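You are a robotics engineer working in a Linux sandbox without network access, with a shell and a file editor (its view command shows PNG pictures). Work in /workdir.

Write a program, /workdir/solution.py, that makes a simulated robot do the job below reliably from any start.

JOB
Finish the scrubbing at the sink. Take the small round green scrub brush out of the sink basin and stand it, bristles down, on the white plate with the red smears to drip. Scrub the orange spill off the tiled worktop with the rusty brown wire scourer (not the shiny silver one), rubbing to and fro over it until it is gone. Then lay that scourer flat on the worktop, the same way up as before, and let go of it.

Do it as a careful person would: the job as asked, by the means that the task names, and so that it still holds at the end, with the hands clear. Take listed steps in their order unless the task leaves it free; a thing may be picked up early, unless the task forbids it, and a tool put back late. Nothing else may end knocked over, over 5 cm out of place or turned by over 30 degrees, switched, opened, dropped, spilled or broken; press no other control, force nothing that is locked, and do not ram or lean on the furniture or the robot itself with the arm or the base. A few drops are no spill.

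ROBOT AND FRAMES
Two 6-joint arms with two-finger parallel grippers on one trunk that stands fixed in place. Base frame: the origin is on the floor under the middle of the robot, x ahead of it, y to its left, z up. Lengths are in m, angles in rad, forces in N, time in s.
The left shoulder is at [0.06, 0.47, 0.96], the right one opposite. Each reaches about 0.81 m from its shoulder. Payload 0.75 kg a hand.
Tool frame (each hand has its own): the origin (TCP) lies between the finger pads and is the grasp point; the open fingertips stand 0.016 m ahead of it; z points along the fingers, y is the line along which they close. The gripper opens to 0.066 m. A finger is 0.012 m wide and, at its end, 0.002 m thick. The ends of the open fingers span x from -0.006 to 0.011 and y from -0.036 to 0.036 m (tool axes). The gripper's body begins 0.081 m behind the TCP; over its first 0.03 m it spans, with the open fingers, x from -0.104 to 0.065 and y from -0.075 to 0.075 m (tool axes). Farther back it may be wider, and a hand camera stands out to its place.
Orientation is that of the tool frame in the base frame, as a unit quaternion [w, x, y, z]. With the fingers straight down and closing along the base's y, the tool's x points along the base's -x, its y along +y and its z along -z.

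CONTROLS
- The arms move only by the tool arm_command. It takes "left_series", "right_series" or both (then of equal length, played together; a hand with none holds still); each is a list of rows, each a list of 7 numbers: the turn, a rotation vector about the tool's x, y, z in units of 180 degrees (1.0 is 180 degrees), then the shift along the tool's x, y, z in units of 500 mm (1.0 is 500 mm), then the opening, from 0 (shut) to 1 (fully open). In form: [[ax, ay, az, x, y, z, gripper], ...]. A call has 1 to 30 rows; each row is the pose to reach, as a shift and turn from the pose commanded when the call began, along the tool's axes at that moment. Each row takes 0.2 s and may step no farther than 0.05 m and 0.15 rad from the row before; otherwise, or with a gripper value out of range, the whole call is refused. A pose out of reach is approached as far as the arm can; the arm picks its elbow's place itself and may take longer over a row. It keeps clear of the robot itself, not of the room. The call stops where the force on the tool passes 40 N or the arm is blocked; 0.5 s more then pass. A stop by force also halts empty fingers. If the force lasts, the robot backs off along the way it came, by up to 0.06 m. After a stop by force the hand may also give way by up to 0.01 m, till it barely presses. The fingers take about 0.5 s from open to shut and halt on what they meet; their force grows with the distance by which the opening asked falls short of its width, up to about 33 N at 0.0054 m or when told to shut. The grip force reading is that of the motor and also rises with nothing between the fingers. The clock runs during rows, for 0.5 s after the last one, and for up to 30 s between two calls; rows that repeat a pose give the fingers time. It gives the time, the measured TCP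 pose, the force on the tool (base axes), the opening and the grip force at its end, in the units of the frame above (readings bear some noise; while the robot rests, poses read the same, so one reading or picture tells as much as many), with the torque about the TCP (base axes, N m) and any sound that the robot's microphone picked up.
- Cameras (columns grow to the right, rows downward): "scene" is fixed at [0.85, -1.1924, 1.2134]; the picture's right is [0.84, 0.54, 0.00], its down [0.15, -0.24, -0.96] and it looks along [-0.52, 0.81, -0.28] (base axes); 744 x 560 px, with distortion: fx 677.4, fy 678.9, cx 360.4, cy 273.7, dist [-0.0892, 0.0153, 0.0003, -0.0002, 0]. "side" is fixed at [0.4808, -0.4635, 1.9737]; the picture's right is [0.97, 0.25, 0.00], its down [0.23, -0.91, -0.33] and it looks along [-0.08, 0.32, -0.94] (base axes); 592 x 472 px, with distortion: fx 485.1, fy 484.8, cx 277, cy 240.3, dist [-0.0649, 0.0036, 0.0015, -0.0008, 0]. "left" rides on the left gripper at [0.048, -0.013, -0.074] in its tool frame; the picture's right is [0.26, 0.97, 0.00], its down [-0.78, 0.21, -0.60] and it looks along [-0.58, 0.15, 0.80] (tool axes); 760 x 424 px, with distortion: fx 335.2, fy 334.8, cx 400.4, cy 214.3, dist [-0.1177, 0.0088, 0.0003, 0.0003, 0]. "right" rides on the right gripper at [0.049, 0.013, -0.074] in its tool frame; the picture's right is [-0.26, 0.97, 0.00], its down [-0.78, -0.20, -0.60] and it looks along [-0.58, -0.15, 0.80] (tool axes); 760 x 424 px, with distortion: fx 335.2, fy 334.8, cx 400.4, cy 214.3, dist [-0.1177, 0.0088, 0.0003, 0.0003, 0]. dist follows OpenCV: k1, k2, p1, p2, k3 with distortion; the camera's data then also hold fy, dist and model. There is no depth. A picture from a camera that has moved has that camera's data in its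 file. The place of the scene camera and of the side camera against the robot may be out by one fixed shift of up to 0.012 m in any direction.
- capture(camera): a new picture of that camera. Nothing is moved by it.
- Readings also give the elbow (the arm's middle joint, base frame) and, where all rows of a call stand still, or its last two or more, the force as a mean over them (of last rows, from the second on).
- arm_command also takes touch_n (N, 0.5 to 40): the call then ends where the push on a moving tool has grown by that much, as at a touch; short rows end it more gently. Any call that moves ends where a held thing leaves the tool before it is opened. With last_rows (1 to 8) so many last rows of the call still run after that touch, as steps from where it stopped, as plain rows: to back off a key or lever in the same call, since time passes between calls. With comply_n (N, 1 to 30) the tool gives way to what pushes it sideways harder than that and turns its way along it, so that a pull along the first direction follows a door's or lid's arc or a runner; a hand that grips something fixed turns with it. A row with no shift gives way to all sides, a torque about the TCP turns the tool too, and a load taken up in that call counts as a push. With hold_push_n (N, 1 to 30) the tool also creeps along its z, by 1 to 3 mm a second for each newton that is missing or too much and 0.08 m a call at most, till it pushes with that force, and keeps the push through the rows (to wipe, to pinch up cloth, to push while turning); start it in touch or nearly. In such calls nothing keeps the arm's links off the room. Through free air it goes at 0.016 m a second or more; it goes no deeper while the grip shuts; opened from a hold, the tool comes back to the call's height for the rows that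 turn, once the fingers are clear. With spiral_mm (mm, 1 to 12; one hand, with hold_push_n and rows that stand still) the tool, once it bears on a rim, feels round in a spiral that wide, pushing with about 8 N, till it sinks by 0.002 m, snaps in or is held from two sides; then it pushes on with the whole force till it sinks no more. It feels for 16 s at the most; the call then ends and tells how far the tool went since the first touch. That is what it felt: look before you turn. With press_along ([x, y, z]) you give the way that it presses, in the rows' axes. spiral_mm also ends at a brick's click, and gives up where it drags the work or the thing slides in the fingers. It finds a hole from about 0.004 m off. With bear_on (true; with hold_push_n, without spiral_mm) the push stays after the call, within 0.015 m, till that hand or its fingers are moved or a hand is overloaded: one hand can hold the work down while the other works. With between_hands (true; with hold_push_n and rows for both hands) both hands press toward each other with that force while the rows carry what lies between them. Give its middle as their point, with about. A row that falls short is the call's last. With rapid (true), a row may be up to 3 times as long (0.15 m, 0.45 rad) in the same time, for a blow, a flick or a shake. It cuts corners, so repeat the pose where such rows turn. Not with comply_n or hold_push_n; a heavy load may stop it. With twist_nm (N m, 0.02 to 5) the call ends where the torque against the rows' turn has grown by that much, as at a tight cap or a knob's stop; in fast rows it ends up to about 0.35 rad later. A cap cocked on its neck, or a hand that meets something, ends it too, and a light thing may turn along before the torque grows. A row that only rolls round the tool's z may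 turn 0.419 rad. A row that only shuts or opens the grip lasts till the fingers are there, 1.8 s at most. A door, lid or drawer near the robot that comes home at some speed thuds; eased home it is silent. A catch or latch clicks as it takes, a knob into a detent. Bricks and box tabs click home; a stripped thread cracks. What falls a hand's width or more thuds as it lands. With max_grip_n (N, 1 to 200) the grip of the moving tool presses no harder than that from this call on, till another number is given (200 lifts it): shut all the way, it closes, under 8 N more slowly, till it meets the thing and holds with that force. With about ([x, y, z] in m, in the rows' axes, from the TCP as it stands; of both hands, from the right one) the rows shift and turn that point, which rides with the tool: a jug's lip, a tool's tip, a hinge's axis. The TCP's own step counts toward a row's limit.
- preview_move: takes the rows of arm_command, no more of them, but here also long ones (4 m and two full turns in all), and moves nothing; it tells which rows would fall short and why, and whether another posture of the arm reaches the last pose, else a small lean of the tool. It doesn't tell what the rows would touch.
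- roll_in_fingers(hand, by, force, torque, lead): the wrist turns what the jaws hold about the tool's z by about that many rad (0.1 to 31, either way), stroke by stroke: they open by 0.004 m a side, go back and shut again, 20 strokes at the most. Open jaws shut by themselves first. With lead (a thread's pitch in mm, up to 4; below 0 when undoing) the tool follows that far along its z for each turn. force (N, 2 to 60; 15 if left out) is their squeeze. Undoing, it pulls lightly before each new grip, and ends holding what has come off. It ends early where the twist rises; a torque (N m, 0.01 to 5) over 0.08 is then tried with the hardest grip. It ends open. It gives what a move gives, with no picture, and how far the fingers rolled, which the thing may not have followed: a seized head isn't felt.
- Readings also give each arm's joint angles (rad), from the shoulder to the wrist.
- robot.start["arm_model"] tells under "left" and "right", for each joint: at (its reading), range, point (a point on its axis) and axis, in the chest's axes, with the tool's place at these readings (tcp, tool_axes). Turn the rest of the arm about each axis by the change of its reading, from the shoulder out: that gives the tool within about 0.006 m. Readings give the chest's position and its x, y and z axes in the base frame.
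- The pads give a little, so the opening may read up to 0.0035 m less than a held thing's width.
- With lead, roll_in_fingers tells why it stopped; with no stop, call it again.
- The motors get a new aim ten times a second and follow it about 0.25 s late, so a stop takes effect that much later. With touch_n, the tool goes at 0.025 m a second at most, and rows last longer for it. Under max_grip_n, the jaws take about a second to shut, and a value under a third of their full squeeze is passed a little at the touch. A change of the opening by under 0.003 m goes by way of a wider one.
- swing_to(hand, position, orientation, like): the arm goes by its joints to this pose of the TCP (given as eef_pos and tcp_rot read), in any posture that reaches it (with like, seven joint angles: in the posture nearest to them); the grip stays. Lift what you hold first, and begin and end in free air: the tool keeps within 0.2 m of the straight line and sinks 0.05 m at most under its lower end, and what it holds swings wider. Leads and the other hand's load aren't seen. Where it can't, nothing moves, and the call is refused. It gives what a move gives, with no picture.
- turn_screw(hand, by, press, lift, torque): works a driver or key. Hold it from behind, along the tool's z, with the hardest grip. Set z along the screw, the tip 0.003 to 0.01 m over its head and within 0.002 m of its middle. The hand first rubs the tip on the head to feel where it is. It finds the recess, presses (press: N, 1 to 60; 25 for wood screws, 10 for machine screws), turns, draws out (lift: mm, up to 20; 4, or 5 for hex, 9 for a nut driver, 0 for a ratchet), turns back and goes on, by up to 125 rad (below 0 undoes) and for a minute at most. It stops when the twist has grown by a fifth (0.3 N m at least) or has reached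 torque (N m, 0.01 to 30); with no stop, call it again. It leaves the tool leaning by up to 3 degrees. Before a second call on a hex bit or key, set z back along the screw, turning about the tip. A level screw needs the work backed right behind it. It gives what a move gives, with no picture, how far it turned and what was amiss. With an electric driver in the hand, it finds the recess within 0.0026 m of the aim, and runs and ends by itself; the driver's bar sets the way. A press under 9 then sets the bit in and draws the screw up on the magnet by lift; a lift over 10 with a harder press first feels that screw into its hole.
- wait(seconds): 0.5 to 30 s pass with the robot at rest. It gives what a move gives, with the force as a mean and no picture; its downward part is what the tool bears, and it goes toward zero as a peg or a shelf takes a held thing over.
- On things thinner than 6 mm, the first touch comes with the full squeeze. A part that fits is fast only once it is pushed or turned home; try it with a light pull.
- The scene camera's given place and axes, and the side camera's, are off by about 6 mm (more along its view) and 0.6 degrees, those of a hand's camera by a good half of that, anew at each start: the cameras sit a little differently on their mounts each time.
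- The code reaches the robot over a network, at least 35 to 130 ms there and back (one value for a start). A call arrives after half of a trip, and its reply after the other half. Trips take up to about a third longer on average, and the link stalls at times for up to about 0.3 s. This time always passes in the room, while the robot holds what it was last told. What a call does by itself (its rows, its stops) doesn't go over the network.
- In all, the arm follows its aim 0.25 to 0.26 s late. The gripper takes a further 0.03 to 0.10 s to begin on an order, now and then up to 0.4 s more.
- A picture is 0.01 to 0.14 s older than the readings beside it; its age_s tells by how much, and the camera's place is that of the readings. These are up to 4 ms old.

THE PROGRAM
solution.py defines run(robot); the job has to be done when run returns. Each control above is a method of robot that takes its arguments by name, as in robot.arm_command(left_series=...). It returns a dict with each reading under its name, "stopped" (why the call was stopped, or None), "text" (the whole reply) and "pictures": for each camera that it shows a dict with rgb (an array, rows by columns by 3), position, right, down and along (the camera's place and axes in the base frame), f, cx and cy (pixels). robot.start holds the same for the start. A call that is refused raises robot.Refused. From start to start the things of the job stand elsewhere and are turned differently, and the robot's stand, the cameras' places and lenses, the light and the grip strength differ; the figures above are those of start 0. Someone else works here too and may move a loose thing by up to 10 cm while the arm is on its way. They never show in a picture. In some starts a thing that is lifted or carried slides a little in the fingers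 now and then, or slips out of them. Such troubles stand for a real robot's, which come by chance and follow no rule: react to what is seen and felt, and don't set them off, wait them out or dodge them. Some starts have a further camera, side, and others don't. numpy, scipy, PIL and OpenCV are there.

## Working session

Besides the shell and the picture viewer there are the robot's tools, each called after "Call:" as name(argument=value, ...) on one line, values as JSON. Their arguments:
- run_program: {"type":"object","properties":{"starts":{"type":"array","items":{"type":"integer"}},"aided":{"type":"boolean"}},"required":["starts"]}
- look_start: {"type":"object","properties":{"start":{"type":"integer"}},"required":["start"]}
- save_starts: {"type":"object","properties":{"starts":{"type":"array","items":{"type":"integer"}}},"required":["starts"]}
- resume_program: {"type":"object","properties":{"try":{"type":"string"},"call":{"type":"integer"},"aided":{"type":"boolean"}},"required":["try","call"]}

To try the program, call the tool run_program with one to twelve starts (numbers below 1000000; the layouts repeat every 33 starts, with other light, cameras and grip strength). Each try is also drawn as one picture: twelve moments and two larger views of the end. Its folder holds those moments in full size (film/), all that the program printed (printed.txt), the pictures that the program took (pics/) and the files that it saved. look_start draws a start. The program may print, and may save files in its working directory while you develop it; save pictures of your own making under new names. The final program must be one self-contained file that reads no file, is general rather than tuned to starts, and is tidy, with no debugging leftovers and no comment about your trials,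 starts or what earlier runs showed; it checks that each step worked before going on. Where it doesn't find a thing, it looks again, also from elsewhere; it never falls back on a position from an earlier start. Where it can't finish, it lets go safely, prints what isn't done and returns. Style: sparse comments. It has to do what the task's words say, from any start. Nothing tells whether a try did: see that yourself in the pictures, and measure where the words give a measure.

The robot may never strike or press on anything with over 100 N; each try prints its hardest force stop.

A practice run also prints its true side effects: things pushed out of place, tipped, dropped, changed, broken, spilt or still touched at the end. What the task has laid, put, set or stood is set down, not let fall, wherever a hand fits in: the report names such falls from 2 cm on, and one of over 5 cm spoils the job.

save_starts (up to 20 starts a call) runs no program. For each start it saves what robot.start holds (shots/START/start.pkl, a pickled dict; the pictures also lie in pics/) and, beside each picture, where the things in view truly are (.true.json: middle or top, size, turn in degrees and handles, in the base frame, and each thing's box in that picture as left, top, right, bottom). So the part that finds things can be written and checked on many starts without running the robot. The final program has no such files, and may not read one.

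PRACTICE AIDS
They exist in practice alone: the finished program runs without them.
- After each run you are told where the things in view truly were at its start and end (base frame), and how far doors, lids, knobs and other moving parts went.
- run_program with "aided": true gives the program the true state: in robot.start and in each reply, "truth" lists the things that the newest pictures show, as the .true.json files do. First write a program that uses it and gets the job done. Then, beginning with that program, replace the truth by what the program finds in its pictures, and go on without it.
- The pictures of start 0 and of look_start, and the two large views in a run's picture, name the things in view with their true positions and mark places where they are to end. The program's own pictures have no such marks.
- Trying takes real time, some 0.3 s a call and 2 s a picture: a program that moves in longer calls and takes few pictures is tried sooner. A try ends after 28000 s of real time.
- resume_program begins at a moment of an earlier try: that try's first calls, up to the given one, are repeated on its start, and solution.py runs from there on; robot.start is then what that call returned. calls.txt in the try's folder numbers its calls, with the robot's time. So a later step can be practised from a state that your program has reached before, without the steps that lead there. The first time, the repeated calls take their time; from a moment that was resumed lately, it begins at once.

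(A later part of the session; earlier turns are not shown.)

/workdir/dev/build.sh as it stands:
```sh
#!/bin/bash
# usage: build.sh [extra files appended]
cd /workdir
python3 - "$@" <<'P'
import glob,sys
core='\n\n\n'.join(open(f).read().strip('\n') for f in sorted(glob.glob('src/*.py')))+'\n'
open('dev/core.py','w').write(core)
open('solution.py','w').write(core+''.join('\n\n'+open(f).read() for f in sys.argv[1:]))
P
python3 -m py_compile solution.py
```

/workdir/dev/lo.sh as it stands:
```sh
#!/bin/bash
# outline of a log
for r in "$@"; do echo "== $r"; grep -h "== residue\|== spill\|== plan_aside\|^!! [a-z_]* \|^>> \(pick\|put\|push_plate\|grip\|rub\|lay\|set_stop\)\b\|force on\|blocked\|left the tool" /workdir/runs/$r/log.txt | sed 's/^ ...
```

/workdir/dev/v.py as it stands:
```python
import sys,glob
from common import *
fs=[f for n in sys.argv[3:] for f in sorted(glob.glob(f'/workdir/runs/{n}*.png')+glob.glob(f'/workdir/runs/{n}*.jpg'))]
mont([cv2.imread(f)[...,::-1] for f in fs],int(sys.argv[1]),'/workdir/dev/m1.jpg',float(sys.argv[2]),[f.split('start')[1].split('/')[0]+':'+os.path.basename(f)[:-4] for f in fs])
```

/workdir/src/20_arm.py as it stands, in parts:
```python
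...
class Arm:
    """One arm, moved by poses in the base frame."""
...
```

View /workdir/dev/m1.jpg

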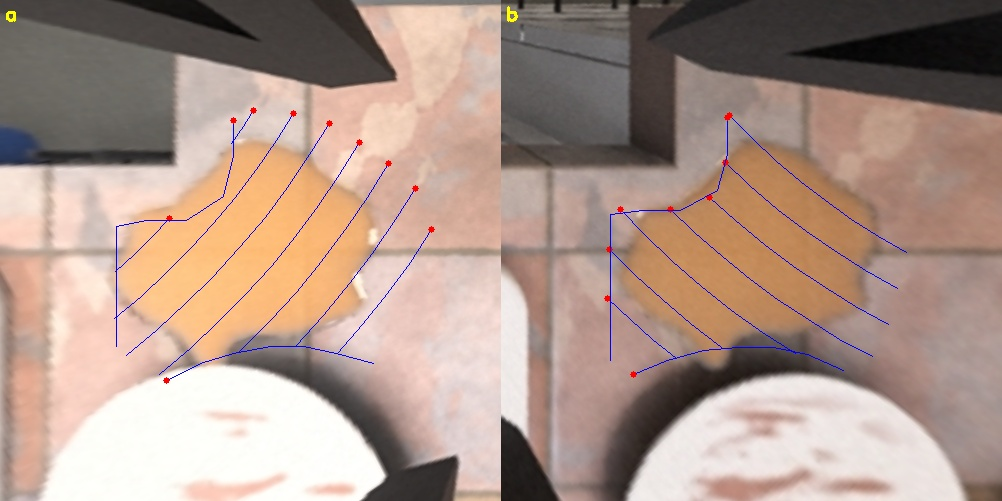

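Call:
run_program(starts=[117,114,119,120,121,122], aided=true)

```text
start 117: the program ran to its end; ended at 300 s after 197 calls; force stops 0; side effects: none; picture: runs/037_start117/film.png
truly, at the start (base frame, m): palm scrub brush middle [0.592, -0.448, 0.723], turned -100.0 degrees; side plate middle [0.55, -0.08, 0.913], turned -90.0 degrees; worn rusty scourer middle [0.486, 0.126, 0.92], turned -16.0 degrees; tiled worktop top [0.62, 0.57, 0.903], turned -90.0 degrees; cereal bowl middle [0.6, 0.3, 0.937], turned -90.0 degrees; top drawer middle [0.552, 0.12, 0.767], slid to 0.0 (shut 0.0, open 0.64); dish brush middle [0.685, 0.075, 0.923], turned -86.0 degrees
truly, at the end (base frame, m): palm scrub brush middle [0.581, -0.062, 0.936], turned -132.0 degrees; side plate middle [0.578, -0.07, 0.913], turned -82.0 degrees; worn rusty scourer middle [0.331, 0.03, 0.92]; tiled worktop top [0.62, 0.57, 0.903], turned -90.0 degrees; rubber sink stopper middle [0.37, 0.55, 0.917], turned -90.0 degrees; sponge middle [0.4, 0.75, 0.919], turned -90.0 degrees; cereal bowl middle [0.6, 0.3, 0.937], turned -90.0 degrees
truly, parts that move: top drawer slides from 0 (shut) to 640 (open) mm: 0 at the start, 0 to 0 on the way, 0 at the end; cream cleanser flip lid turns from 0 (shut) to 150 (open) degrees: -0 at the start, -0 to -0 on the way, -0 at the end; tap spout turns from 0 (shut) to 55 (open) degrees: 0 at the start, 0 to 0 on the way, 0 at the end; temperature knob turns from 0 (shut) to 80 (open) degrees: -0 at the start, -0 to -0 on the way, -0 at the end; tap lever turns from 0 (shut) to 28 (open) degrees: 0 at the start, 0 to 0 on the way, 0 at the end; soap pump slides from 0 (shut) to 13 (open) mm: -0 at the start, -0 to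 -0 on the way, -0 at the end; left sink cupboard door turns from 0 (shut) to 88 (open) degrees: 0 at the start, 0 to 0 on the way, 0 at the end; spray bottle trigger turns from 0 (shut) to 20 (open) degrees: -0 at the start, -0 to -0 on the way, -0 at the end
real 1025 s; failures: []

start 114: the program ran to its end; ended at 351 s after 226 calls; force stops 0; side effects: none; picture: runs/037_start114/film.png
truly, at the start (base frame, m): palm scrub brush middle [0.598, -0.141, 0.723], turned 63.0 degrees; side plate middle [0.6, 0.17, 0.913], turned -90.0 degrees; worn rusty scourer middle [0.613, 0.335, 0.92], turned -151.0 degrees; tiled worktop top [0.67, 0.82, 0.903], turned -90.0 degrees; top drawer middle [0.602, 0.37, 0.767], slid to 0.0 (shut 0.0, open 0.64)
truly, at the end (base frame, m): palm scrub brush middle [0.616, 0.173, 0.936], turned 125.0 degrees; side plate middle [0.631, 0.161, 0.913], turned -103.0 degrees; worn rusty scourer middle [0.367, 0.172, 0.92]; tiled worktop top [0.67, 0.82, 0.903], turned -90.0 degrees; cereal bowl middle [0.65, 0.55, 0.937], turned -90.0 degrees; rubber sink stopper middle [0.42, 0.8, 0.917], turned -90.0 degrees; top drawer middle [0.602, 0.37, 0.767], slid to 0.0 (shut 0.0, open 0.64)
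truly, parts that move: top drawer slides from 0 (shut) to 640 (open) mm: 0 at the start, 0 to 0 on the way, 0 at the end; cream cleanser flip lid turns from 0 (shut) to 150 (open) degrees: -0 at the start, -0 to -0 on the way, -0 at the end; tap spout turns from 0 (shut) to 55 (open) degrees: 0 at the start, 0 to 0 on the way, 0 at the end; left sink cupboard door turns from 0 (shut) to 88 (open) degrees: 0 at the start, 0 to 0 on the way, 0 at the end; temperature knob turns from 0 (shut) to 80 (open) degrees: -0 at the start, -0 to -0 on the way, -0 at the end; second drawer slides from 0 (shut) to 640 (open) mm: 0 at the start, 0 to 0 on the way, 0 at the end; spray bottle trigger turns from 0 (shut) to 20 (open) degrees: -0 at the start, -0 to -0 on the way, -0 at the end
Trying again: the left hand lost what it held.
real 1094 s; failures: ['the left hand lost what it held']

start 119: the program ran to its end; ended at 319 s after 196 calls; force stops 1, the hardest at 47 N; side effects: none; picture: runs/037_start119/film.png
truly, at the start (base frame, m): palm scrub brush middle [0.629, -0.222, 0.723], turned -52.0 degrees; side plate middle [0.55, 0.12, 0.913], turned -90.0 degrees; worn rusty scourer middle [0.314, 0.232, 0.92], turned -61.0 degrees; dish rack middle [0.68, -0.975, 0.966], turned 0.0 degrees
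truly, at the end (base frame, m): palm scrub brush middle [0.579, 0.124, 0.936], turned -10.0 degrees; side plate middle [0.579, 0.124, 0.913], turned -92.0 degrees; worn rusty scourer middle [0.322, 0.169, 0.921]; cereal bowl middle [0.6, 0.5, 0.937], turned -90.0 degrees; rubber sink stopper middle [0.37, 0.75, 0.917], turned -90.0 degrees; top drawer middle [0.552, 0.32, 0.767], slid to 0.0 (shut 0.0, open 0.64)
truly, parts that move: top drawer slides from 0 (shut) to 640 (open) mm: 0 at the start, 0 to 0 on the way, 0 at the end; cream cleanser flip lid turns from 0 (shut) to 150 (open) degrees: -0 at the start, -0 to -0 on the way, -0 at the end; tap spout turns from 0 (shut) to 55 (open) degrees: 0 at the start, 0 to 0 on the way, 0 at the end; temperature knob turns from 0 (shut) to 80 (open) degrees: -0 at the start, -0 to -0 on the way, -0 at the end; tap lever turns from 0 (shut) to 28 (open) degrees: 0 at the start, 0 to 0 on the way, 0 at the end; spray bottle trigger turns from 0 (shut) to 20 (open) degrees: -0 at the start, -0 to -0 on the way, -0 at the end; second drawer slides from 0 (shut) to 640 (open) mm: 0 at the start, 0 to 0 on the way, 0 at the end
Trying again: the scourer is no longer where it was.
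real 988 s; failures: ['the scourer is no longer where it was']

start 120: the program ran to its end; ended at 1953 s after 3957 calls; force stops 0; side effects: none; picture: runs/037_start120/film.png
truly, at the start (base frame, m): palm scrub brush middle [0.621, -0.42, 0.723], turned -122.0 degrees; side plate middle [0.55, -0.08, 0.913], turned -90.0 degrees; worn rusty scourer middle [0.29, 0.026, 0.92], turned 86.0 degrees; tiled worktop top [0.62, 0.57, 0.903], turned -90.0 degrees; top drawer middle [0.552, 0.12, 0.767], slid to 0.0 (shut 0.0, open 0.64); dish brush middle [0.685, 0.075, 0.923], turned -86.0 degrees; cereal bowl middle [0.6, 0.3, 0.937], turned -90.0 degrees
truly, at the end (base frame, m): palm scrub brush middle [0.577, -0.064, 0.936], turned -127.0 degrees; side plate middle [0.578, -0.068, 0.913], turned -84.0 degrees; worn rusty scourer middle [0.327, 0.029, 0.92]; tiled worktop top [0.62, 0.57, 0.903], turned -90.0 degrees; rubber sink stopper middle [0.37, 0.55, 0.917], turned -90.0 degrees; sponge middle [0.4, 0.75, 0.919], turned -90.0 degrees; cereal bowl middle [0.6, 0.3, 0.937], turned -90.0 degrees
truly, parts that move: top drawer slides from 0 (shut) to 640 (open) mm: 0 at the start, 0 to 0 on the way, 0 at the end; cream cleanser flip lid turns from 0 (shut) to 150 (open) degrees: -0 at the start, -0 to -0 on the way, -0 at the end; tap spout turns from 0 (shut) to 55 (open) degrees: 0 at the start, 0 to 0 on the way, 0 at the end; temperature knob turns from 0 (shut) to 80 (open) degrees: -0 at the start, -0 to -0 on the way, -0 at the end; tap lever turns from 0 (shut) to 28 (open) degrees: 0 at the start, 0 to 0 on the way, 0 at the end; soap pump slides from 0 (shut) to 13 (open) mm: -0 at the start, -0 to -0 on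 the way, -0 at the end; left sink cupboard door turns from 0 (shut) to 88 (open) degrees: 0 at the start, 0 to 0 on the way, 0 at the end; spray bottle trigger turns from 0 (shut) to 20 (open) degrees: -0 at the start, -0 to -0 on the way, -0 at the end
Trying again: the scourer is no longer where it was.
Trying again: the scourer is no longer where it was.
Trying again: the scourer is no longer where it was.
real 9889 s; failures: ['the scourer is no longer where it was']

start 121: the program ran to its end; ended at 413 s after 269 calls; force stops 1, the hardest at 40 N; side effects: none; picture: runs/037_start121/film.png
truly, at the start (base frame, m): palm scrub brush middle [0.533, -0.184, 0.723], turned -3.0 degrees; side plate middle [0.55, 0.12, 0.913], turned -90.0 degrees; worn rusty scourer middle [0.449, 0.326, 0.92], turned 166.0 degrees; dish brush middle [0.685, 0.275, 0.923], turned -86.0 degrees; top drawer middle [0.552, 0.32, 0.767], slid to 0.0 (shut 0.0, open 0.64)
truly, at the end (base frame, m): palm scrub brush middle [0.581, 0.122, 0.936], turned 138.0 degrees; side plate middle [0.577, 0.119, 0.913], turned -95.0 degrees; worn rusty scourer middle [0.337, 0.153, 0.92]; cereal bowl middle [0.6, 0.5, 0.937], turned -90.0 degrees; rubber sink stopper middle [0.37, 0.75, 0.917], turned -90.0 degrees; top drawer middle [0.552, 0.32, 0.767], slid to 0.0 (shut 0.0, open 0.64)
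truly, parts that move: top drawer slides from 0 (shut) to 640 (open) mm: 0 at the start, 0 to 0 on the way, 0 at the end; cream cleanser flip lid turns from 0 (shut) to 150 (open) degrees: -0 at the start, -0 to -0 on the way, -0 at the end; tap spout turns from 0 (shut) to 55 (open) degrees: 0 at the start, 0 to 0 on the way, 0 at the end; second drawer slides from 0 (shut) to 640 (open) mm: 0 at the start, 0 to 0 on the way, 0 at the end; spray bottle trigger turns from 0 (shut) to 20 (open) degrees: -0 at the start, -0 to -0 on the way, -0 at the end
Trying again: the scourer is not in the fingers.
real 1229 s; failures: ['the scourer is not in the fingers']

start 122: the program ran to its end; ended at 313 s after 199 calls; force stops 1, the hardest at 40 N; side effects: none; picture: runs/037_start122/film.png
truly, at the start (base frame, m): palm scrub brush middle [0.617, -0.226, 0.723], turned 8.0 degrees; side plate middle [0.6, 0.17, 0.913], turned -90.0 degrees; worn rusty scourer middle [0.376, 0.285, 0.92], turned -105.0 degrees; dish brush middle [0.735, 0.325, 0.923], turned -86.0 degrees; top drawer middle [0.602, 0.37, 0.767], slid to 0.0 (shut 0.0, open 0.64)
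truly, at the end (base frame, m): palm scrub brush middle [0.645, 0.19, 0.936], turned -28.0 degrees; side plate middle [0.632, 0.179, 0.913], turned -99.0 degrees; worn rusty scourer middle [0.424, 0.305, 0.92]; cereal bowl middle [0.65, 0.55, 0.937], turned -90.0 degrees; rubber sink stopper middle [0.42, 0.8, 0.917], turned -90.0 degrees; top drawer middle [0.602, 0.37, 0.767], slid to 0.0 (shut 0.0, open 0.64)
truly, parts that move: top drawer slides from 0 (shut) to 640 (open) mm: 0 at the start, 0 to 0 on the way, 0 at the end; cream cleanser flip lid turns from 0 (shut) to 150 (open) degrees: -0 at the start, -0 to -0 on the way, -0 at the end; tap spout turns from 0 (shut) to 55 (open) degrees: 0 at the start, 0 to 0 on the way, 0 at the end; spray bottle trigger turns from 0 (shut) to 20 (open) degrees: -0 at the start, -0 to -0 on the way, -0 at the end; second drawer slides from 0 (shut) to 640 (open) mm: 0 at the start, 0 to 0 on the way, 0 at the end
real 973 s; failures: []
```

```bash
cd /workdir; dev/lo.sh 037_start117 037_start114 037_start119 037_start121 037_start122; dev/lo.sh 037_start120 | cut -c1-1200; awk '/>> grip/{f=1} f' runs/037_start120/log.txt | head -70 | cut -c1-190
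```

```text
== 037_start117
spill [.41 -.109] contrast .41 1558 False; spill [.393 -.071] contrast .38 3060 True; pick; put; R3308h5 [-.001 -.000]; push_plate[.577 -.068]; R3343h0 [-.000 -.000]; grip; set_stop; rub0.034; A [.298 -.087]; R181h181 [-.041 -.027]; A [.464 -.149]; R0h0 ; lay; R0h0 ; 
== 037_start114
spill [.452 .154] contrast .37 2204 False; spill [.439 .158] contrast .36 3125 True; pick; put; pick; #54 l STOP(left the tool); !! the left hand lost what it held; put; pick; put; R3817h15 [-.000 -.000]; push_plate[.624 .168]; R3853h0 [.000 -.003]; push_plate[.630 .168]; R4011h0 [.001 .001]; grip; set_stop; rub0.034; A [.344 .23]; R6h6 [-.064 .036]; A [.345 .244]; R0h0 ; lay; R0h0 ; 
== 037_start119
spill [.397 .111] contrast .39 2645 False; spill [.393 .118] contrast .36 3216 True; pick; put; pick; put; R3449h9 [.000 -.003]; push_plate[.579 .130]; R3450h0 [.000 -.003]; grip; !! the scourer is no longer where it was; R3431h193 [-.000 -.004]; grip; #114 l STOP(force on); set_stop; rub0.034; A [.481 .246]; R0h0 ; lay; R0h0 ; 
== 037_start121
spill [.402 .115] contrast .37 2746 False; spill [.392 .116] contrast .35 3134 True; pick; put; pick; put; R3326h10 [-.001 -.002]; push_plate[.575 .127]; R3433h0 [.000 -.002]; grip; #102 l STOP(force on); set_stop; rub0.034; !! the scourer is not in the fingers; lay; R798h798 [-.039 .016]; grip; set_stop; rub0.034; A [.295 .178]; R0h0 ; lay; R0h0 ; 
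== 037_start122
spill [.449 .157] contrast .38 2437 False; spill [.442 .168] contrast .37 3191 True; pick; put; pick; put; R3382h12 [-.000 -.005]; push_plate[.627 .179]; R3428h0 [-.000 -.002]; grip; #112 l STOP(force on); set_stop; rub0.034; A [.524 .294]; R0h0 ; lay; R0h0 ; 
== 037_start120
spill [.413 -.107] contrast .39 1781 False; spill [.394 -.074] contrast .38 3029 True; pick; put; R3312h7 [-.001 -.001]; push_plate[.58 -.069]; R3315h0 [.002 -.000]; grip; !! the scourer is no longer where it was; R3348h0 [.000 -.000]; grip; !! the scourer is no longer where it was; R3363h0 [.001 -.000]; grip; !! the scourer is no longer where it was; R3374h0 [.000 -.001]; grip; set_stop; rub0.034; A [.48 -.163]; R227h227 [.041 -.046]; A [.301 -.093]; R0h0 ; lay; R0h0 ; 
>> grip [0.2903, 0.0333, 0.9205]
>> fetch [0.2903, 0.0333, 0.9205]
   == plan_meeting ([0.3523, 0.0, 0.9205], -0.8141)
   == plan_push (right, 2.65, [-0.8814, 0.4724, 0.0])
>> herd right [0.2903, 0.0333, 0.9205] [0.3523, 0.0, 0.9205] 2.65 [-0.8814, 0.4724, 0.0]
>> park left
#65 l n12 t95.0 [0.3094, 0.4715, 1.083] <y-0 t0 l-1> lag [-0.5, 1.6, 3.0] F [13.4, 0.1, 7.5] w 0.066 0.0  
#66 r n27 t101.1 [0.2713, 0.0446, 0.9859] <y151 t-0 l-5> lag [3.0, -0.5, 2.9] F [-10.3, -30.3, -9.1] w 0.066 0.1  
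#67 pic right ('palm scrub', [0.577, -0.064, 0.936], -127.0, 0) ('worn rusty', [0.29, 0.026, 0.92], 86.0, 0)
   == find_scourer None
!! herd the scourer is no longer where it was
!! fetch the scourer is no longer where it was
!! grip the scourer is no longer where it was
>> seek ([0.2903, 0.0333, 0.9205])
>> look_at left [0.2903, 0.0333, 0.9205] 0.3
>> park right
#68 r n28 t107.5 [0.306, -0.4685, 1.0807] <y0 t1 l1> lag [-3.9, 1.6, 0.7] F [-5.4, 0.3, -5.2] w 0.066 0.1  
#69 l n14 t111.1 [0.241, 0.0811, 1.1267] <y-62 t-5 l0> lag [-0.3, 2.5, 5.4] F [-9.9, 21.6, -15.0] w 0.066 0.0  
#70 pic left ('palm scrub', [0.577, -0.064, 0.936], -127.0, 0) ('worn rusty', [0.29, 0.026, 0.92], 86.0, 0)
   == look_at View
   == find_scourer [0.294, 0.0332, 0.9205]
   == seek [0.294, 0.0332, 0.9205]
>> review [0.294, 0.0332, 0.9205]
>> park right
>> overlook
#71 l n5 t113.0 [0.3627, 0.1498, 1.1048] <y-80 t12 l-0> lag [-0.8, 1.5, 3.0] F [11.2, -11.1, 6.6] w 0.066 0.0  
#72 pic left ('palm scrub', [0.577, -0.064, 0.936], -127.0, 0) ('worn rusty', [0.29, 0.026, 0.92], 86.0, 0)
   == locate ([0.5806, -0.0584], 0.3)
   == overlook View
   == residue 3348 hidden 0 [0.0006, -0.0005]
>> bare_spill [0.294, 0.0332, 0.9205]
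>> grip [0.294, 0.0332, 0.9205]
>> fetch [0.294, 0.0332, 0.9205]
   == plan_meeting ([0.3506, 0.0016, 0.9205], -0.8153)
   == plan_push (right, 2.632, [-0.8728, 0.488, 0.0])
>> herd right [0.294, 0.0332, 0.9205] [0.3506, 0.0016, 0.9205] 2.632 [-0.8728, 0.488, 0.0]
>> park left
#73 l n13 t116.7 [0.3102, 0.4697, 1.0831] <y-1 t1 l-1> lag [0.3, -0.2, 3.1] F [11.2, -0.3, 5.7] w 0.066 0.0  
#74 r n25 t122.4 [0.2752, 0.044, 0.9866] <y150 t0 l-4> lag [3.0, -1.4, 3.6] F [-10.7, -30.1, -10.0] w 0.066 0.0  
#75 pic right ('palm scrub', [0.577, -0.064, 0.936], -127.0, 0) ('worn rusty', [0.29, 0.026, 0.92], 86.0, 0)
   == find_scourer None
!! herd the scourer is no longer where it was
!! fetch the scourer is no longer where it was
!! grip the scourer is no longer where it was
>> seek ([0.294, 0.0332, 0.9205])
>> look_at left [0.294, 0.0332, 0.9205] 0.3
>> park right
#76 r n26 t128.5 [0.3061, -0.4681, 1.0795] <y0 t1 l1> lag [-3.8, 2.0, -0.5] F [-6.5, 0.3, -9.5] w 0.066 0.0  
#77 l n14 t132.0 [0.2517, 0.0887, 1.1252] <y-70 t-5 l0> lag [-0.3, 3.6, 3.9] F [-9.5, 18.9, -14.6] w 0.066 0.0  
#78 pic left ('palm scrub', [0.577, -0.064, 0.936], -127.0, 0) ('worn rusty', [0.29, 0.026, 0.92], 86.0, 0)
   == look_at View
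   == find_scourer [0.293, 0.0345, 0.9205]
   == seek [0.293, 0.0345, 0.9205]
>> review [0.293, 0.0345, 0.9205]
>> park right
>> overlook
#79 l n5 t133.7 [0.3624, 0.1499, 1.1059] <y-80 t12 l0> lag [-1.1, 1.6, 4.1] F [16.0, -14.0, 10.0] w 0.066 0.1  
#80 pic left ('palm scrub', [0.577, -0.064, 0.936], -127.0, 0) ('worn rusty', [0.29, 0.026, 0.92], 86.0, 0)
   == locate ([0.583, -0.0856], 0.2)
#81 l n2 t134.8 [0.3599, 0.1592, 1.145] <y-81 t12 l0> lag [-2.2, 3.1, 4.0] F [-14.3, 11.7, -13.6] w 0.066 0.0  
#82 pic left ('palm scrub', [0.577, -0.064, 0.936], -127.0, 0) ('worn rusty', [0.29, 0.026, 0.92], 86.0, 0)
   == locate ([0.5806, -0.0571], 0.35)
   == overlook View
   == residue 3363 hidden 0 [0.0012, -0.0003]
>> bare_spill [0.293, 0.0345, 0.9205]
>> grip [0.293, 0.0345, 0.9205]
>> fetch [0.293, 0.0345, 0.9205]
   == plan_meeting ([0.3506, 0.0029, 0.9205], -0.814)
   == plan_push (right, 2.639, [-0.8764, 0.4815, 0.0])
>> herd right [0.293, 0.0345, 0.9205] [0.3506, 0.0029, 0.9205] 2.639 [-0.8764, 0.4815, 0.0]
```

```bash
cd /workdir; L=runs/037_start120/log.txt; n=$(grep -n ">> grip" $L | tail -1 | cut -d: -f1); tail -n +$n $L | grep -v "^>> ahead\|== find_scourer" | head -62 | sed "s/('palm scrub[^)]*) //" | cut -c1-150; echo ...; n=$(grep -n ">> rub" $L | head -1 | cut -d: -f1); head -n $n $L | grep -v "^>> ahead\|== find_scourer" | tail -22 | sed "s/('palm scrub[^)]*) //" | cut -c1-150; du -sh runs/037_start120; df -h . | tail -1
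```

```text
>> grip [0.2929, 0.033, 0.9205]
>> fetch [0.2929, 0.033, 0.9205]
   == plan_meeting ([0.36, -0.0081, 0.9205], -0.8102)
   == plan_push (right, 2.592, [-0.8529, 0.522, 0.0])
>> herd right [0.2929, 0.033, 0.9205] [0.36, -0.0081, 0.9205] 2.592 [-0.8529, 0.522, 0.0]
>> park left
#91 l n13 t159.6 [0.3098, 0.4694, 1.0831] <y-1 t1 l-1> lag [-0.1, -0.5, 3.1] F [11.8, -0.2, 4.8] w 0.066 0.1  
#92 r n25 t165.4 [0.2743, 0.0459, 0.9869] <y148 t0 l-4> lag [2.7, -0.1, 3.9] F [-9.7, -30.3, -10.3] w 0.066 0.0  
#93 pic right ('worn rusty', [0.29, 0.026, 0.92], 86.0, 0)
>> land right [0.2513, 0.0564, 0.9205] <y149 t-0 l0>
#94 r n3 t166.6 [0.2517, 0.0562, 0.9612] <y149 t-0 l-0> lag [3.1, -0.3, 2.1] F [-10.4, -32.2, -8.3] w 0.066 0.1  
#95 r n3 t167.8 [0.2515, 0.0579, 0.9311] <y149 t-0 l-0> lag [3.4, 1.1, 4.2] F [7.4, 23.2, 4.6] w 0.066 0.0  
#96 r n1 t168.7 [0.2507, 0.0579, 0.929] <y149 t-0 l-0> lag [2.6, 1.1, 2.1] F [4.2, 12.7, 1.1] w 0.0499 0.0 {'then': 0.75} 
>> course [0.2896, 0.0329, 0.9205] [0.36, -0.0081, 0.9205] 0.055
   == course arr(5, 2)
#97 r n9 t171.1 [0.3241, 0.0151, 0.9189] <y149 t0 l0> lag [-5.2, 4.4, -0.6] F [12.4, 29.4, 3.3] w 0.0491 0.1  
#98 r n1 t172.0 [0.3287, 0.0118, 0.9192] <y149 t-0 l0> lag [-0.6, 1.1, -0.3] F [-1.4, -2.8, -5.7] w 0.066 0.1 {'then': 1.0} 
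#99 r n7 t174.0 [0.3135, 0.0209, 0.9896] <y148 t0 l-0> lag [1.3, -0.3, 0.1] F [-13.3, -29.6, -9.4] w 0.066 0.0  
#100 pic right ('worn rusty', [0.354, -0.008, 0.92], None, None)
   == plan_meeting ([0.36, 0.0019, 0.9205], -0.8006)
>> herd right [0.3561, -0.0021, 0.9205] [0.36, 0.0019, 0.9205] -0.8006 [0.6963, -0.7178, 0.0]
#102 r n36 t182.7 [0.3719, -0.0188, 0.9836] <y-46 t0 l1> lag [-1.6, 1.3, 0.6] F [-16.6, -24.9, -9.4] w 0.066 0.0  
#103 pic right ('worn rusty', [0.354, -0.008, 0.92], None, None)
>> land right [0.3873, -0.0376, 0.9205] <y-46 t-0 l0>
#104 r n3 t183.9 [0.3896, -0.0368, 0.9588] <y-46 t0 l-0> lag [0.7, 2.0, -3.6] F [14.9, 22.1, 2.7] w 0.066 0.0  
#105 r n2 t184.9 [0.3878, -0.0391, 0.9285] <y-46 t0 l-1> lag [1.2, 0.5, -4.1] F [18.7, 26.3, 2.2] w 0.066 0.1  
#106 r n1 t185.6 [0.3877, -0.0396, 0.9234] <y-46 t0 l-1> lag [1.1, 0.0, -4.5] F [19.1, 25.3, 3.1] w 0.066 0.0  
#107 r n1 t186.4 [0.3874, -0.04, 0.9191] <y-46 t0 l-0> lag [0.8, -0.4, -4.8] F [18.0, 24.7, 3.4] w 0.066 0.1  
#108 r n1 t187.3 [0.3879, -0.0394, 0.9188] <y-46 t0 l-0> lag [1.3, 0.2, -1.1] F [15.3, 22.2, 6.3] w 0.066 0.1  
#109 r n1 t188.0 [0.3882, -0.0392, 0.9187] <y-46 t-0 l0> lag [1.6, 0.4, 2.8] F [15.6, 20.3, 9.5] w 0.066 0.0  
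#110 r n1 t189.0 [0.3881, -0.0393, 0.9188] <y-46 t-0 l0> lag [1.5, 0.3, 2.9] F [-2.4, -3.6, -0.3] w 0.0499 0.0 {'then': 0.75} 
>> course [0.356, -0.0053, 0.9205] [0.3525, -0.0017, 0.9205] 0.055
   == course [[0.356, -0.0053], [0.3525, -0.0017]]
#111 r n2 t190.5 [0.3793, -0.0284, 0.9206] <y-46 t0 l-0> lag [1.7, -0.9, 1.4] F [-15.9, -23.4, -4.8] w 0.0491 0.3  
#112 r n1 t191.5 [0.3801, -0.0275, 0.9201] <y-46 t0 l0> lag [2.5, 0.0, 0.9] F [-6.8, -13.2, -1.9] w 0.066 0.0 {'then': 1.0} 
   == fetch -0.8006
#113 r n1 t192.2 [0.3794, -0.0287, 0.9216] <y-46 t0 l-0> lag [1.8, -1.2, -0.9] F [-14.7, -21.2, -5.3] w 0.066 0.2  
#114 r n1 t193.0 [0.3792, -0.0285, 0.9244] <y-46 t0 l-0> lag [1.6, -1.0, -0.2] F [-12.8, -20.3, -5.4] w 0.066 0.0  
>> set_stop -0.8006
#115 pic right ('worn rusty', [0.35, -0.005, 0.92], None, None)
   == ahead 0.03308
#116 l n16 t197.0 [0.2858, 0.0697, 0.9724] <y-46 t55 l-0> lag [-1.7, 3.6, 4.3] F [-5.8, 10.3, 1.5] w 0.066 0.1  
#117 pic left ('worn rusty', [0.35, -0.005, 0.92], None, None)
   == sight_scourer [0.3593, 0.0033, 0.9205]
>> lower_tips [0.321, 0.0427, 0.9205] 0.016
#118 l n2 t198.5 [0.3122, 0.0529, 0.9608] <y-46 t55 l-0> lag [-1.4, 2.5, 4.2] F [-6.5, 11.3, 2.0] w 0.022 0.1 {'then': 0.33} 
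#119 l n1 t199.3 [0.3138, 0.0508, 0.9525] <y-46 t55 l0> lag [-1.2, 2.9, 5.2] F [-7.2, 11.5, 2.2] w 0.022 0.0  
#120 l n3 t200.4 [0.3161, 0.0462, 0.9378] <y-46 t56 l-0> lag [1.1, -1.7, 11.4] F [-1.6, -2.2, 4.3] w 0.022 0.1  
#121 l n1 t201.2 [0.3162, 0.0458, 0.9308] <y-46 t56 l-0> lag [1.2, -2.1, 10.7] F [0.4, -2.1, 5.4] w 0.022 0.2  
>> slide -0.8006
#122 pic right ('worn rusty', [0.35, -0.005, 0.92], None, None)
   == ahead 0.03316
#123 r n4 t202.6 [0.367, -0.0155, 0.9258] <y-46 t0 l-0> lag [2.0, -0.9, 1.2] F [-14.8, -25.5, -6.1] w 0.066 0.0  
#124 pic right ('worn rusty', [0.345, -0.001, 0.92], None, None)
   == ahead 0.01936
#125 r n4 t204.1 [0.3556, -0.0037, 0.9262] <y-46 t0 l-0> lag [2.7, -1.6, 1.6] F [-13.8, -27.1, -5.2] w 0.066 0.1  
#126 pic right ('worn rusty', [0.335, 0.009, 0.921], None, None)
   == ahead 0.01659
#127 r n4 t205.5 [0.3463, 0.0066, 0.9256] <y-46 t0 l-0> lag [4.1, -2.3, 1.0] F [-15.3, -29.9, -5.7] w 0.066 0.0  
#128 pic right ('worn rusty', [0.332, 0.01, 0.92], None, None)
   == ahead 0.004813
#129 r n2 t206.5 [0.3433, 0.0106, 0.9257] <y-46 t0 l-0> lag [5.1, -2.5, 1.1] F [-14.5, -30.1, -5.7] w 0.066 0.2  
...
#3881 pic right ('worn rusty', [0.329, 0.012, 0.922], None, None)
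   == ahead -0.007241
#3882 r n1 t1813.2 [0.3371, 0.0155, 0.9282] <y-46 t0 l-1> lag [2.8, -2.9, 0.0] F [0.3, -2.0, 1.7] w 0.066 0.2  out of reach
#3883 pic right ('worn rusty', [0.329, 0.012, 0.922], None, None)
   == ahead -0.00749
#3884 r n1 t1814.0 [0.3371, 0.0155, 0.9281] <y-46 t0 l-1> lag [2.8, -2.9, -0.1] F [0.6, -2.4, 0.5] w 0.066 0.1  out of reach
#3885 pic right ('worn rusty', [0.329, 0.012, 0.923], None, None)
   == ahead -0.00831
#3886 r n1 t1814.9 [0.3371, 0.0155, 0.9281] <y-46 t0 l-1> lag [2.8, -2.9, 0.0] F [0.7, -1.9, 1.6] w 0.066 0.0  out of reach
#3887 pic right ('worn rusty', [0.329, 0.012, 0.923], None, None)
   == ahead -0.009409
#3888 r n3 t1816.1 [0.3542, -0.0024, 0.9282] <y-46 t0 l-0> lag [-3.8, 3.6, 0.1] F [16.9, 31.0, 3.4] w 0.066 0.1  
#3889 pic right ('worn rusty', [0.345, 0.0, 0.921], None, None)
   == ahead 0.0008974
#3890 l n5 t1818.3 [0.2821, 0.0829, 0.9676] <y-46 t55 l-0> lag [1.9, -0.9, 7.5] F [7.6, -13.1, -4.2] w 0.066 0.1 {'then': 1.0} 
#3891 r n1 t1819.0 [0.3544, -0.0026, 0.9258] <y-46 t0 l-0> lag [-3.6, 3.4, 0.9] F [16.5, 30.7, 4.0] w 0.066 0.1  
#3892 r n1 t1821.4 [0.3554, -0.0036, 0.9254] <y-46 t0 l-0> lag [-2.6, 2.4, 0.5] F [16.4, 28.7, 3.4] w 0.0334 13.4 {'then': 0.0, 'max_grip_n': 20} 
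>> scrub
#3893 l n11 t1824.2 [0.3605, 0.1507, 1.105] <y-80 t12 l0> lag [-3.0, 2.4, 3.2] F [-13.0, 9.9, -10.1] w 0.066 0.0  
#3894 pic left ('worn rusty', [0.345, -0.001, 0.921], None, None)
   == locate ([0.5649, -0.0854], 0.1667)
>> rub 0.034
832M	runs/037_start120
/dev/vda        252G  4.1G   78G   6% /
```

```bash
cd /workdir; L=runs/037_start120/log.txt; grep -v "^>> ahead\|== find_scourer" $L | sed -n '/^#129 /,/^#150 /p' | sed "s/('palm scrub[^)]*) //" | cut -c1-150; sed -n '170,176p' runs/037_start120/calls.txt | cut -c1-400; ls runs/037_start120/pics | grep png | sed -n '15,32p' | tr '\n' ' '; grep -B8 -A8 -m1 "^!! " runs/037_start119/log.txt | sed "s/('palm scrub[^)]*) //" | cut -c1-150; grep -B3 -A3 "force on" runs/037_start119/log.txt runs/037_start12[12]/log.txt | cut -d/ -f3- | cut -c9-220
```

```text
#129 r n2 t206.5 [0.3433, 0.0106, 0.9257] <y-46 t0 l-0> lag [5.1, -2.5, 1.1] F [-14.5, -30.1, -5.7] w 0.066 0.2  
#130 pic right ('worn rusty', [0.331, 0.012, 0.921], None, None)
   == ahead 0.001088
#131 r n1 t207.4 [0.3427, 0.0112, 0.9255] <y-46 t0 l-0> lag [7.3, -4.8, 0.9] F [-12.9, -29.3, -4.7] w 0.066 0.0  
#132 pic right ('worn rusty', [0.331, 0.012, 0.921], None, None)
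   == ahead 0.0004227
#133 r n1 t208.8 [0.3426, 0.0115, 0.9255] <y-46 t0 l-0> lag [10.0, -7.3, 0.9] F [-11.8, -24.5, -3.7] w 0.066 0.0  out of reach
#134 pic right ('worn rusty', [0.331, 0.012, 0.921], None, None)
   == ahead -2.058e-06
#135 r n1 t209.6 [0.3426, 0.0116, 0.9256] <y-46 t0 l-0> lag [2.8, -2.8, 0.1] F [-10.2, -24.5, -3.7] w 0.066 0.0  out of reach
#136 pic right ('worn rusty', [0.331, 0.012, 0.921], None, None)
   == ahead -6.609e-05
#137 r n1 t210.5 [0.3425, 0.0117, 0.9256] <y-46 t0 l-0> lag [2.7, -2.8, 0.0] F [-9.7, -22.2, -2.4] w 0.066 0.0  out of reach
#138 pic right ('worn rusty', [0.33, 0.012, 0.921], None, None)
   == ahead -6.488e-05
#139 r n1 t211.3 [0.3424, 0.0118, 0.9255] <y-46 t0 l-0> lag [2.7, -2.8, -0.1] F [-9.0, -19.9, -2.5] w 0.066 0.1  out of reach
#140 pic right ('worn rusty', [0.33, 0.013, 0.921], None, None)
   == ahead -0.0001952
#141 r n1 t212.2 [0.3424, 0.0119, 0.9255] <y-46 t0 l-0> lag [2.8, -2.8, 0.0] F [-8.7, -19.9, -3.2] w 0.066 0.0  out of reach
#142 pic right ('worn rusty', [0.33, 0.013, 0.921], None, None)
   == ahead -0.0002483
#143 r n1 t213.1 [0.3423, 0.012, 0.9255] <y-46 t0 l-0> lag [2.7, -2.8, 0.0] F [-7.0, -19.2, -2.0] w 0.066 0.1  out of reach
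#144 pic right ('worn rusty', [0.33, 0.013, 0.921], None, None)
   == ahead -0.0002353
#145 r n1 t214.0 [0.3423, 0.0121, 0.9254] <y-46 t0 l-0> lag [2.8, -2.8, -0.1] F [-7.2, -18.1, -1.4] w 0.066 0.2  out of reach
#146 pic right ('worn rusty', [0.33, 0.013, 0.921], None, None)
   == ahead -0.0001346
#147 r n1 t214.8 [0.3422, 0.0122, 0.9254] <y-46 t0 l-0> lag [2.7, -2.8, 0.0] F [-7.3, -16.8, -1.3] w 0.066 0.2  out of reach
#148 pic right ('worn rusty', [0.33, 0.013, 0.921], None, None)
   == ahead -0.0002128
#149 r n1 t215.7 [0.3422, 0.0123, 0.9253] <y-46 t0 l-0> lag [2.8, -2.8, -0.1] F [-6.5, -16.6, -1.3] w 0.066 0.1  out of reach
#150 pic right ('worn rusty', [0.33, 0.013, 0.921], None, None)
170 224.2 s capture
171 225.0 s arm_command
172 225.1 s capture
173 226.1 s arm_command
174 226.2 s capture
175 226.9 s arm_command
176 227.0 s capture
041_left.png 054_right.png 056_right.png 060_left.png 075_left.png 077_left.png 082_right.png 086_left.png 088_left.png 092_right.png 096_left.png 098_left.png 1001_right.png 1003_right.png 1005_right.png 1007_right.png 1009_right.png 100_left.png #93 l n1 t136.4 [0.2614, 0.2318, 0.9312] <y-180 t0 l0> lag [0.3, -0.8, 4.1] F [-1.4, 1.4, 2.5] w 0.0499 0.0 {'then': 0.75} 
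>> course [0.3085, 0.2323, 0.9205] [0.3411, 0.2167, 0.9205] 0.055
   == course [[0.3085, 0.2323], [0.3248, 0.2245], [0.3411, 0.2167]]
#94 l n5 t138.4 [0.3033, 0.2172, 0.9238] <y-180 t-0 l0> lag [-1.8, 0.7, 2.4] F [-10.4, 9.0, -1.4] w 0.049 0.2  
#95 l n1 t139.8 [0.3043, 0.2171, 0.9236] <y-180 t-0 l0> lag [-0.8, 0.6, 2.2] F [-9.9, 8.2, -1.5] w 0.066 0.0 {'then': 1.0} 
#96 l n7 t141.8 [0.2843, 0.2169, 0.9906] <y-180 t-0 l0> lag [-0.8, 0.5, -0.8] F [1.2, -2.4, -8.4] w 0.066 0.0  
#97 pic left ('worn rusty', [0.344, 0.218, 0.921], None, None)
   == find_scourer None
!! fetch the scourer is no longer where it was
!! grip the scourer is no longer where it was
>> seek ([0.3122, 0.2323, 0.9205])
>> look_at left [0.3122, 0.2323, 0.9205] 0.3
#98 l n23 t147.3 [0.2498, 0.2618, 1.1217] <y-44 t-5 l0> lag [-1.3, 2.4, 0.4] F [0.6, -2.0, -8.6] w 0.066 0.0  
#99 pic left ('worn rusty', [0.344, 0.218, 0.921], None, None)
   == look_at View
   == find_scourer [0.3386, 0.2174, 0.9205]
   == seek [0.3386, 0.2174, 0.9205]
#111 l n1 t164.4 [0.364, 0.2569, 0.9202] <y62 t0 l-0> lag [1.8, -1.1, 7.9] F [3.3, -1.2, 15.2] w 0.066 0.0  
#112 l n1 t165.1 [0.3641, 0.2569, 0.9202] <y62 t-0 l-1> lag [1.9, -1.1, 11.9] F [4.7, -0.9, 24.6] w 0.066 0.4  
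#113 l n1 t165.9 [0.3642, 0.257, 0.9203] <y62 t0 l-1> lag [2.0, -1.0, 16.0] F [2.3, 1.1, 31.7] w 0.066 0.0  
#114 l n1 t166.7 [0.3611, 0.2585, 0.9204] <y62 t0 l-0> lag [-1.1, 0.5, 16.1] F [2.0, -1.6, 2.8] w 0.0564 0.0 {'then': 0.75} stopped in row 1 (left hand): the force on the tool passed its limit a
>> course [0.3419, 0.2162, 0.9205] [0.3395, 0.2117, 0.9205] 0.055
   == course [[0.3419, 0.2162], [0.3395, 0.2117]]
#115 l n2 t167.7 [0.3565, 0.2461, 0.9226] <y62 t-0 l-1> lag [0.1, 2.6, 1.8] F [-11.0, 8.5, -2.7] w 0.0495 0.0  

#99 l n1 t138.3 [0.4725, 0.3639, 0.9193] <y58 t-0 l-0> lag [1.2, -1.9, 7.0] F [4.7, -1.5, 11.9] w 0.0655 0.0  
#100 l n1 t139.1 [0.4728, 0.3639, 0.9192] <y58 t-0 l-0> lag [1.5, -1.9, 10.9] F [9.6, -2.4, 19.2] w 0.0659 0.1  
#101 l n1 t139.8 [0.4728, 0.3639, 0.9193] <y58 t-0 l-1> lag [1.5, -1.9, 15.0] F [5.9, -1.5, 24.7] w 0.0659 0.1  
#102 l n1 t140.9 [0.472, 0.3641, 0.9196] <y58 t1 l-1> lag [0.7, -1.7, 15.3] F [4.0, -2.3, 2.1] w 0.0583 0.1 {'then': 0.75} stopped in row 1 (left hand): the force on the tool passed its limit a
>> course [0.4492, 0.3257, 0.9205] [0.3969, 0.2001, 0.9205] 0.055
   == course arr(7, 2)
#103 l n13 t144.1 [0.414, 0.2348, 0.9219] <y58 t0 l-0> lag [-2.2, 4.3, 2.1] F [-13.9, 10.0, -3.6] w 0.0493 0.1  

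#109 l n1 t155.4 [0.4074, 0.26, 0.9201] <y58 t0 l-0> lag [1.8, -2.4, 6.9] F [1.7, -1.7, 6.6] w 0.0659 0.1  
#110 l n1 t156.2 [0.4076, 0.2598, 0.919] <y58 t0 l-0> lag [2.0, -2.6, 9.8] F [5.8, -2.4, 18.2] w 0.0659 0.2  
#111 l n1 t156.9 [0.4076, 0.2598, 0.9191] <y58 t0 l-1> lag [2.0, -2.6, 13.9] F [5.6, -2.8, 23.6] w 0.0659 0.1  
#112 l n1 t157.7 [0.4046, 0.2614, 0.9189] <y58 t0 l0> lag [-1.0, -1.0, 13.7] F [4.7, -2.7, 7.9] w 0.0546 0.1 {'then': 0.75} stopped in row 1 (left hand): the force on the tool passed its limit a
>> course [0.3843, 0.2207, 0.9205] [0.3818, 0.2164, 0.9205] 0.055
   == course [[0.3843, 0.2207], [0.3818, 0.2164]]
#113 l n2 t158.8 [0.4001, 0.2493, 0.9212] <y59 t0 l-0> lag [-0.3, 2.1, 1.6] F [-11.6, 8.8, -0.2] w 0.0498 0.0  
```

```bash
cd /workdir; (cd runs/037_start120/pics; ls | grep -E '^([2-9][0-9]{2}|[12][0-9]{3}|3[0-8][0-9]{2})_' | xargs rm); ls runs/037_start119/pics | grep png | sed -n '20,40p' | tr '\n' ' '; ls runs/037_start120/pics | grep -E '^1[0-2].*png' | tr '\n' ' '; cat > dev/e10.py <<'E'
def _run(robot):
    a = Arm(robot, 'right')
    for d in (0.004, 0.012, 0.03):
        r = robot.preview_move(right_series=[[0, 0, 0, d / 0.5, 0, 0, 1]]); print(d, r['text'][:500])
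    r = robot.arm_command(right_series=[[0, 0, 0, 0.008 / 0.5, 0, 0, 1]]); print(r['text'][:1400])
E
dev/build.sh dev/dbg.py dev/e10.py
```

```text
083_left.png 085_left.png 089_right.png 102_right.png 106_left.png 109_left.png 117_left.png 119_left.png 123_right.png 127_left.png 143_left.png 145_right.png 151_left.png 153_left.png 156_left.png 158_left.png 160_left.png 162_left.png 165_left.png 169_right.png 200_right.png 100_left.png 104_right.png 108_left.png 110_left.png 114_right.png 122_right.png 126_right.png 
```

Call:
resume_program(try="037_start120", call=131, aided=true)

```text
start 120: the program ran to its end; ended at 209 s after 7 calls; force stops 0; side effects: old scourer is still touched; picture: runs/038_start120/film.png
truly, at the start (base frame, m): palm scrub brush middle [0.621, -0.42, 0.723], turned -122.0 degrees; side plate middle [0.55, -0.08, 0.913], turned -90.0 degrees; worn rusty scourer middle [0.29, 0.026, 0.92], turned 86.0 degrees; tiled worktop top [0.62, 0.57, 0.903], turned -90.0 degrees; top drawer middle [0.552, 0.12, 0.767], slid to 0.0 (shut 0.0, open 0.64); dish brush middle [0.685, 0.075, 0.923], turned -86.0 degrees; cereal bowl middle [0.6, 0.3, 0.937], turned -90.0 degrees
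truly, at the end (base frame, m): palm scrub brush middle [0.577, -0.064, 0.936], turned -127.0 degrees; side plate middle [0.578, -0.068, 0.913], turned -84.0 degrees; worn rusty scourer middle [0.331, 0.012, 0.921]; tiled worktop top [0.62, 0.57, 0.903], turned -90.0 degrees; top drawer middle [0.552, 0.12, 0.767], slid to 0.0 (shut 0.0, open 0.64); dish brush middle [0.685, 0.075, 0.923], turned -86.0 degrees; cereal bowl middle [0.6, 0.3, 0.937], turned -90.0 degrees; steel scourer middle [0.78, -0.03, 0.92], turned -90.0 degrees
truly, parts that move: top drawer slides from 0 (shut) to 640 (open) mm: 0 at the start, 0 to 0 on the way, 0 at the end; cream cleanser flip lid turns from 0 (shut) to 150 (open) degrees: -0 at the start, -0 to -0 on the way, -0 at the end; tap spout turns from 0 (shut) to 55 (open) degrees: 0 at the start, 0 to 0 on the way, 0 at the end; temperature knob turns from 0 (shut) to 80 (open) degrees: -0 at the start, -0 to -0 on the way, -0 at the end; tap lever turns from 0 (shut) to 28 (open) degrees: 0 at the start, 0 to 0 on the way, 0 at the end; left sink cupboard door turns from 0 (shut) to 88 (open) degrees: 0 at the start, 0 to 0 on the way, 0 at the end; second drawer slides from 0 (shut) to 640 (open) mm: 0 at the start, 0 to 0 on the way, 0 at the end; spray bottle trigger turns from 0 (shut) to 20 (open) degrees: -0 at the start, -0 to -0 on the way, -0 at the end
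0.004 right hand would fall short: row 1 (row 1: the arm would meet the other arm; short by 0.004 m and 0.0 rad; another posture of the arm reaches the last pose)
0.012 right hand would fall short: row 1 (row 1: the arm would meet the other arm; short by 0.012 m and 0.0 rad; no clear posture reaches the last pose from here; it does with the tool turned by [0.262, -0.017, 0.017] rad about the base axes)
0.03 right hand would fall short: row 1 (row 1: the arm would meet the other arm; short by 0.03 m and 0.0 rad; no clear posture reaches the last pose from here; it does with the tool turned by [0.175, -0.192, 0.017] rad about the base axes)
time: 209.0
left_eef_pos: [0.3169, 0.0474, 0.9279]
left_tcp_rot: [0.408, 0.316, 0.84, -0.168]
left_force: [-0.9, -2.0, 4.2]
left_wrist_torque: [0.12, -0.22, 0.34]
left_grip_width: 0.0216
left_finger_force: 0.7
left_joint angles: [1.148, 0.19, 0.0, 2.08, -1.58, 0.311, 1.862]
left_elbow: [0.1069, 0.365, 1.2429]
right_eef_pos: [0.3426, 0.0116, 0.9256]
right_tcp_rot: [0.044, 0.407, 0.912, -0.011]
right_force: [-11.5, -25.2, -3.9]
right_wrist_torque: [0.22, -0.15, 0.18]
right_grip_width: 0.066
right_finger_force: 0.1
right_joint angles: [1.072, 0.826, 0.0, 0.73, -0.089, 1.6, 1.908]
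right_elbow: [0.1852, -0.2409, 1.1199]
right hand out of reach, approached as far as the arm can: row 1 (row 1: the arm would meet the other arm; short by 0.008 m and 0.0 rad)
right joints allow a turn about the tool's z of: [1.047, -4.887]
chest position: [-0.0001, -0.0001, 0.9599]
chest axes: [[1.0, 0.0, 0.0], [0.0, 1.0, 0.0], [0.0, 0.0, 1.0]]
real 11 s; failures: []
```

```bash
cd /workdir/dev; python3 v.py 2 0.7 037_start120/pics/082 037_start120/pics/114 037_start119/pics/117 037_start119/pics/109
```

```text
(no output)
```

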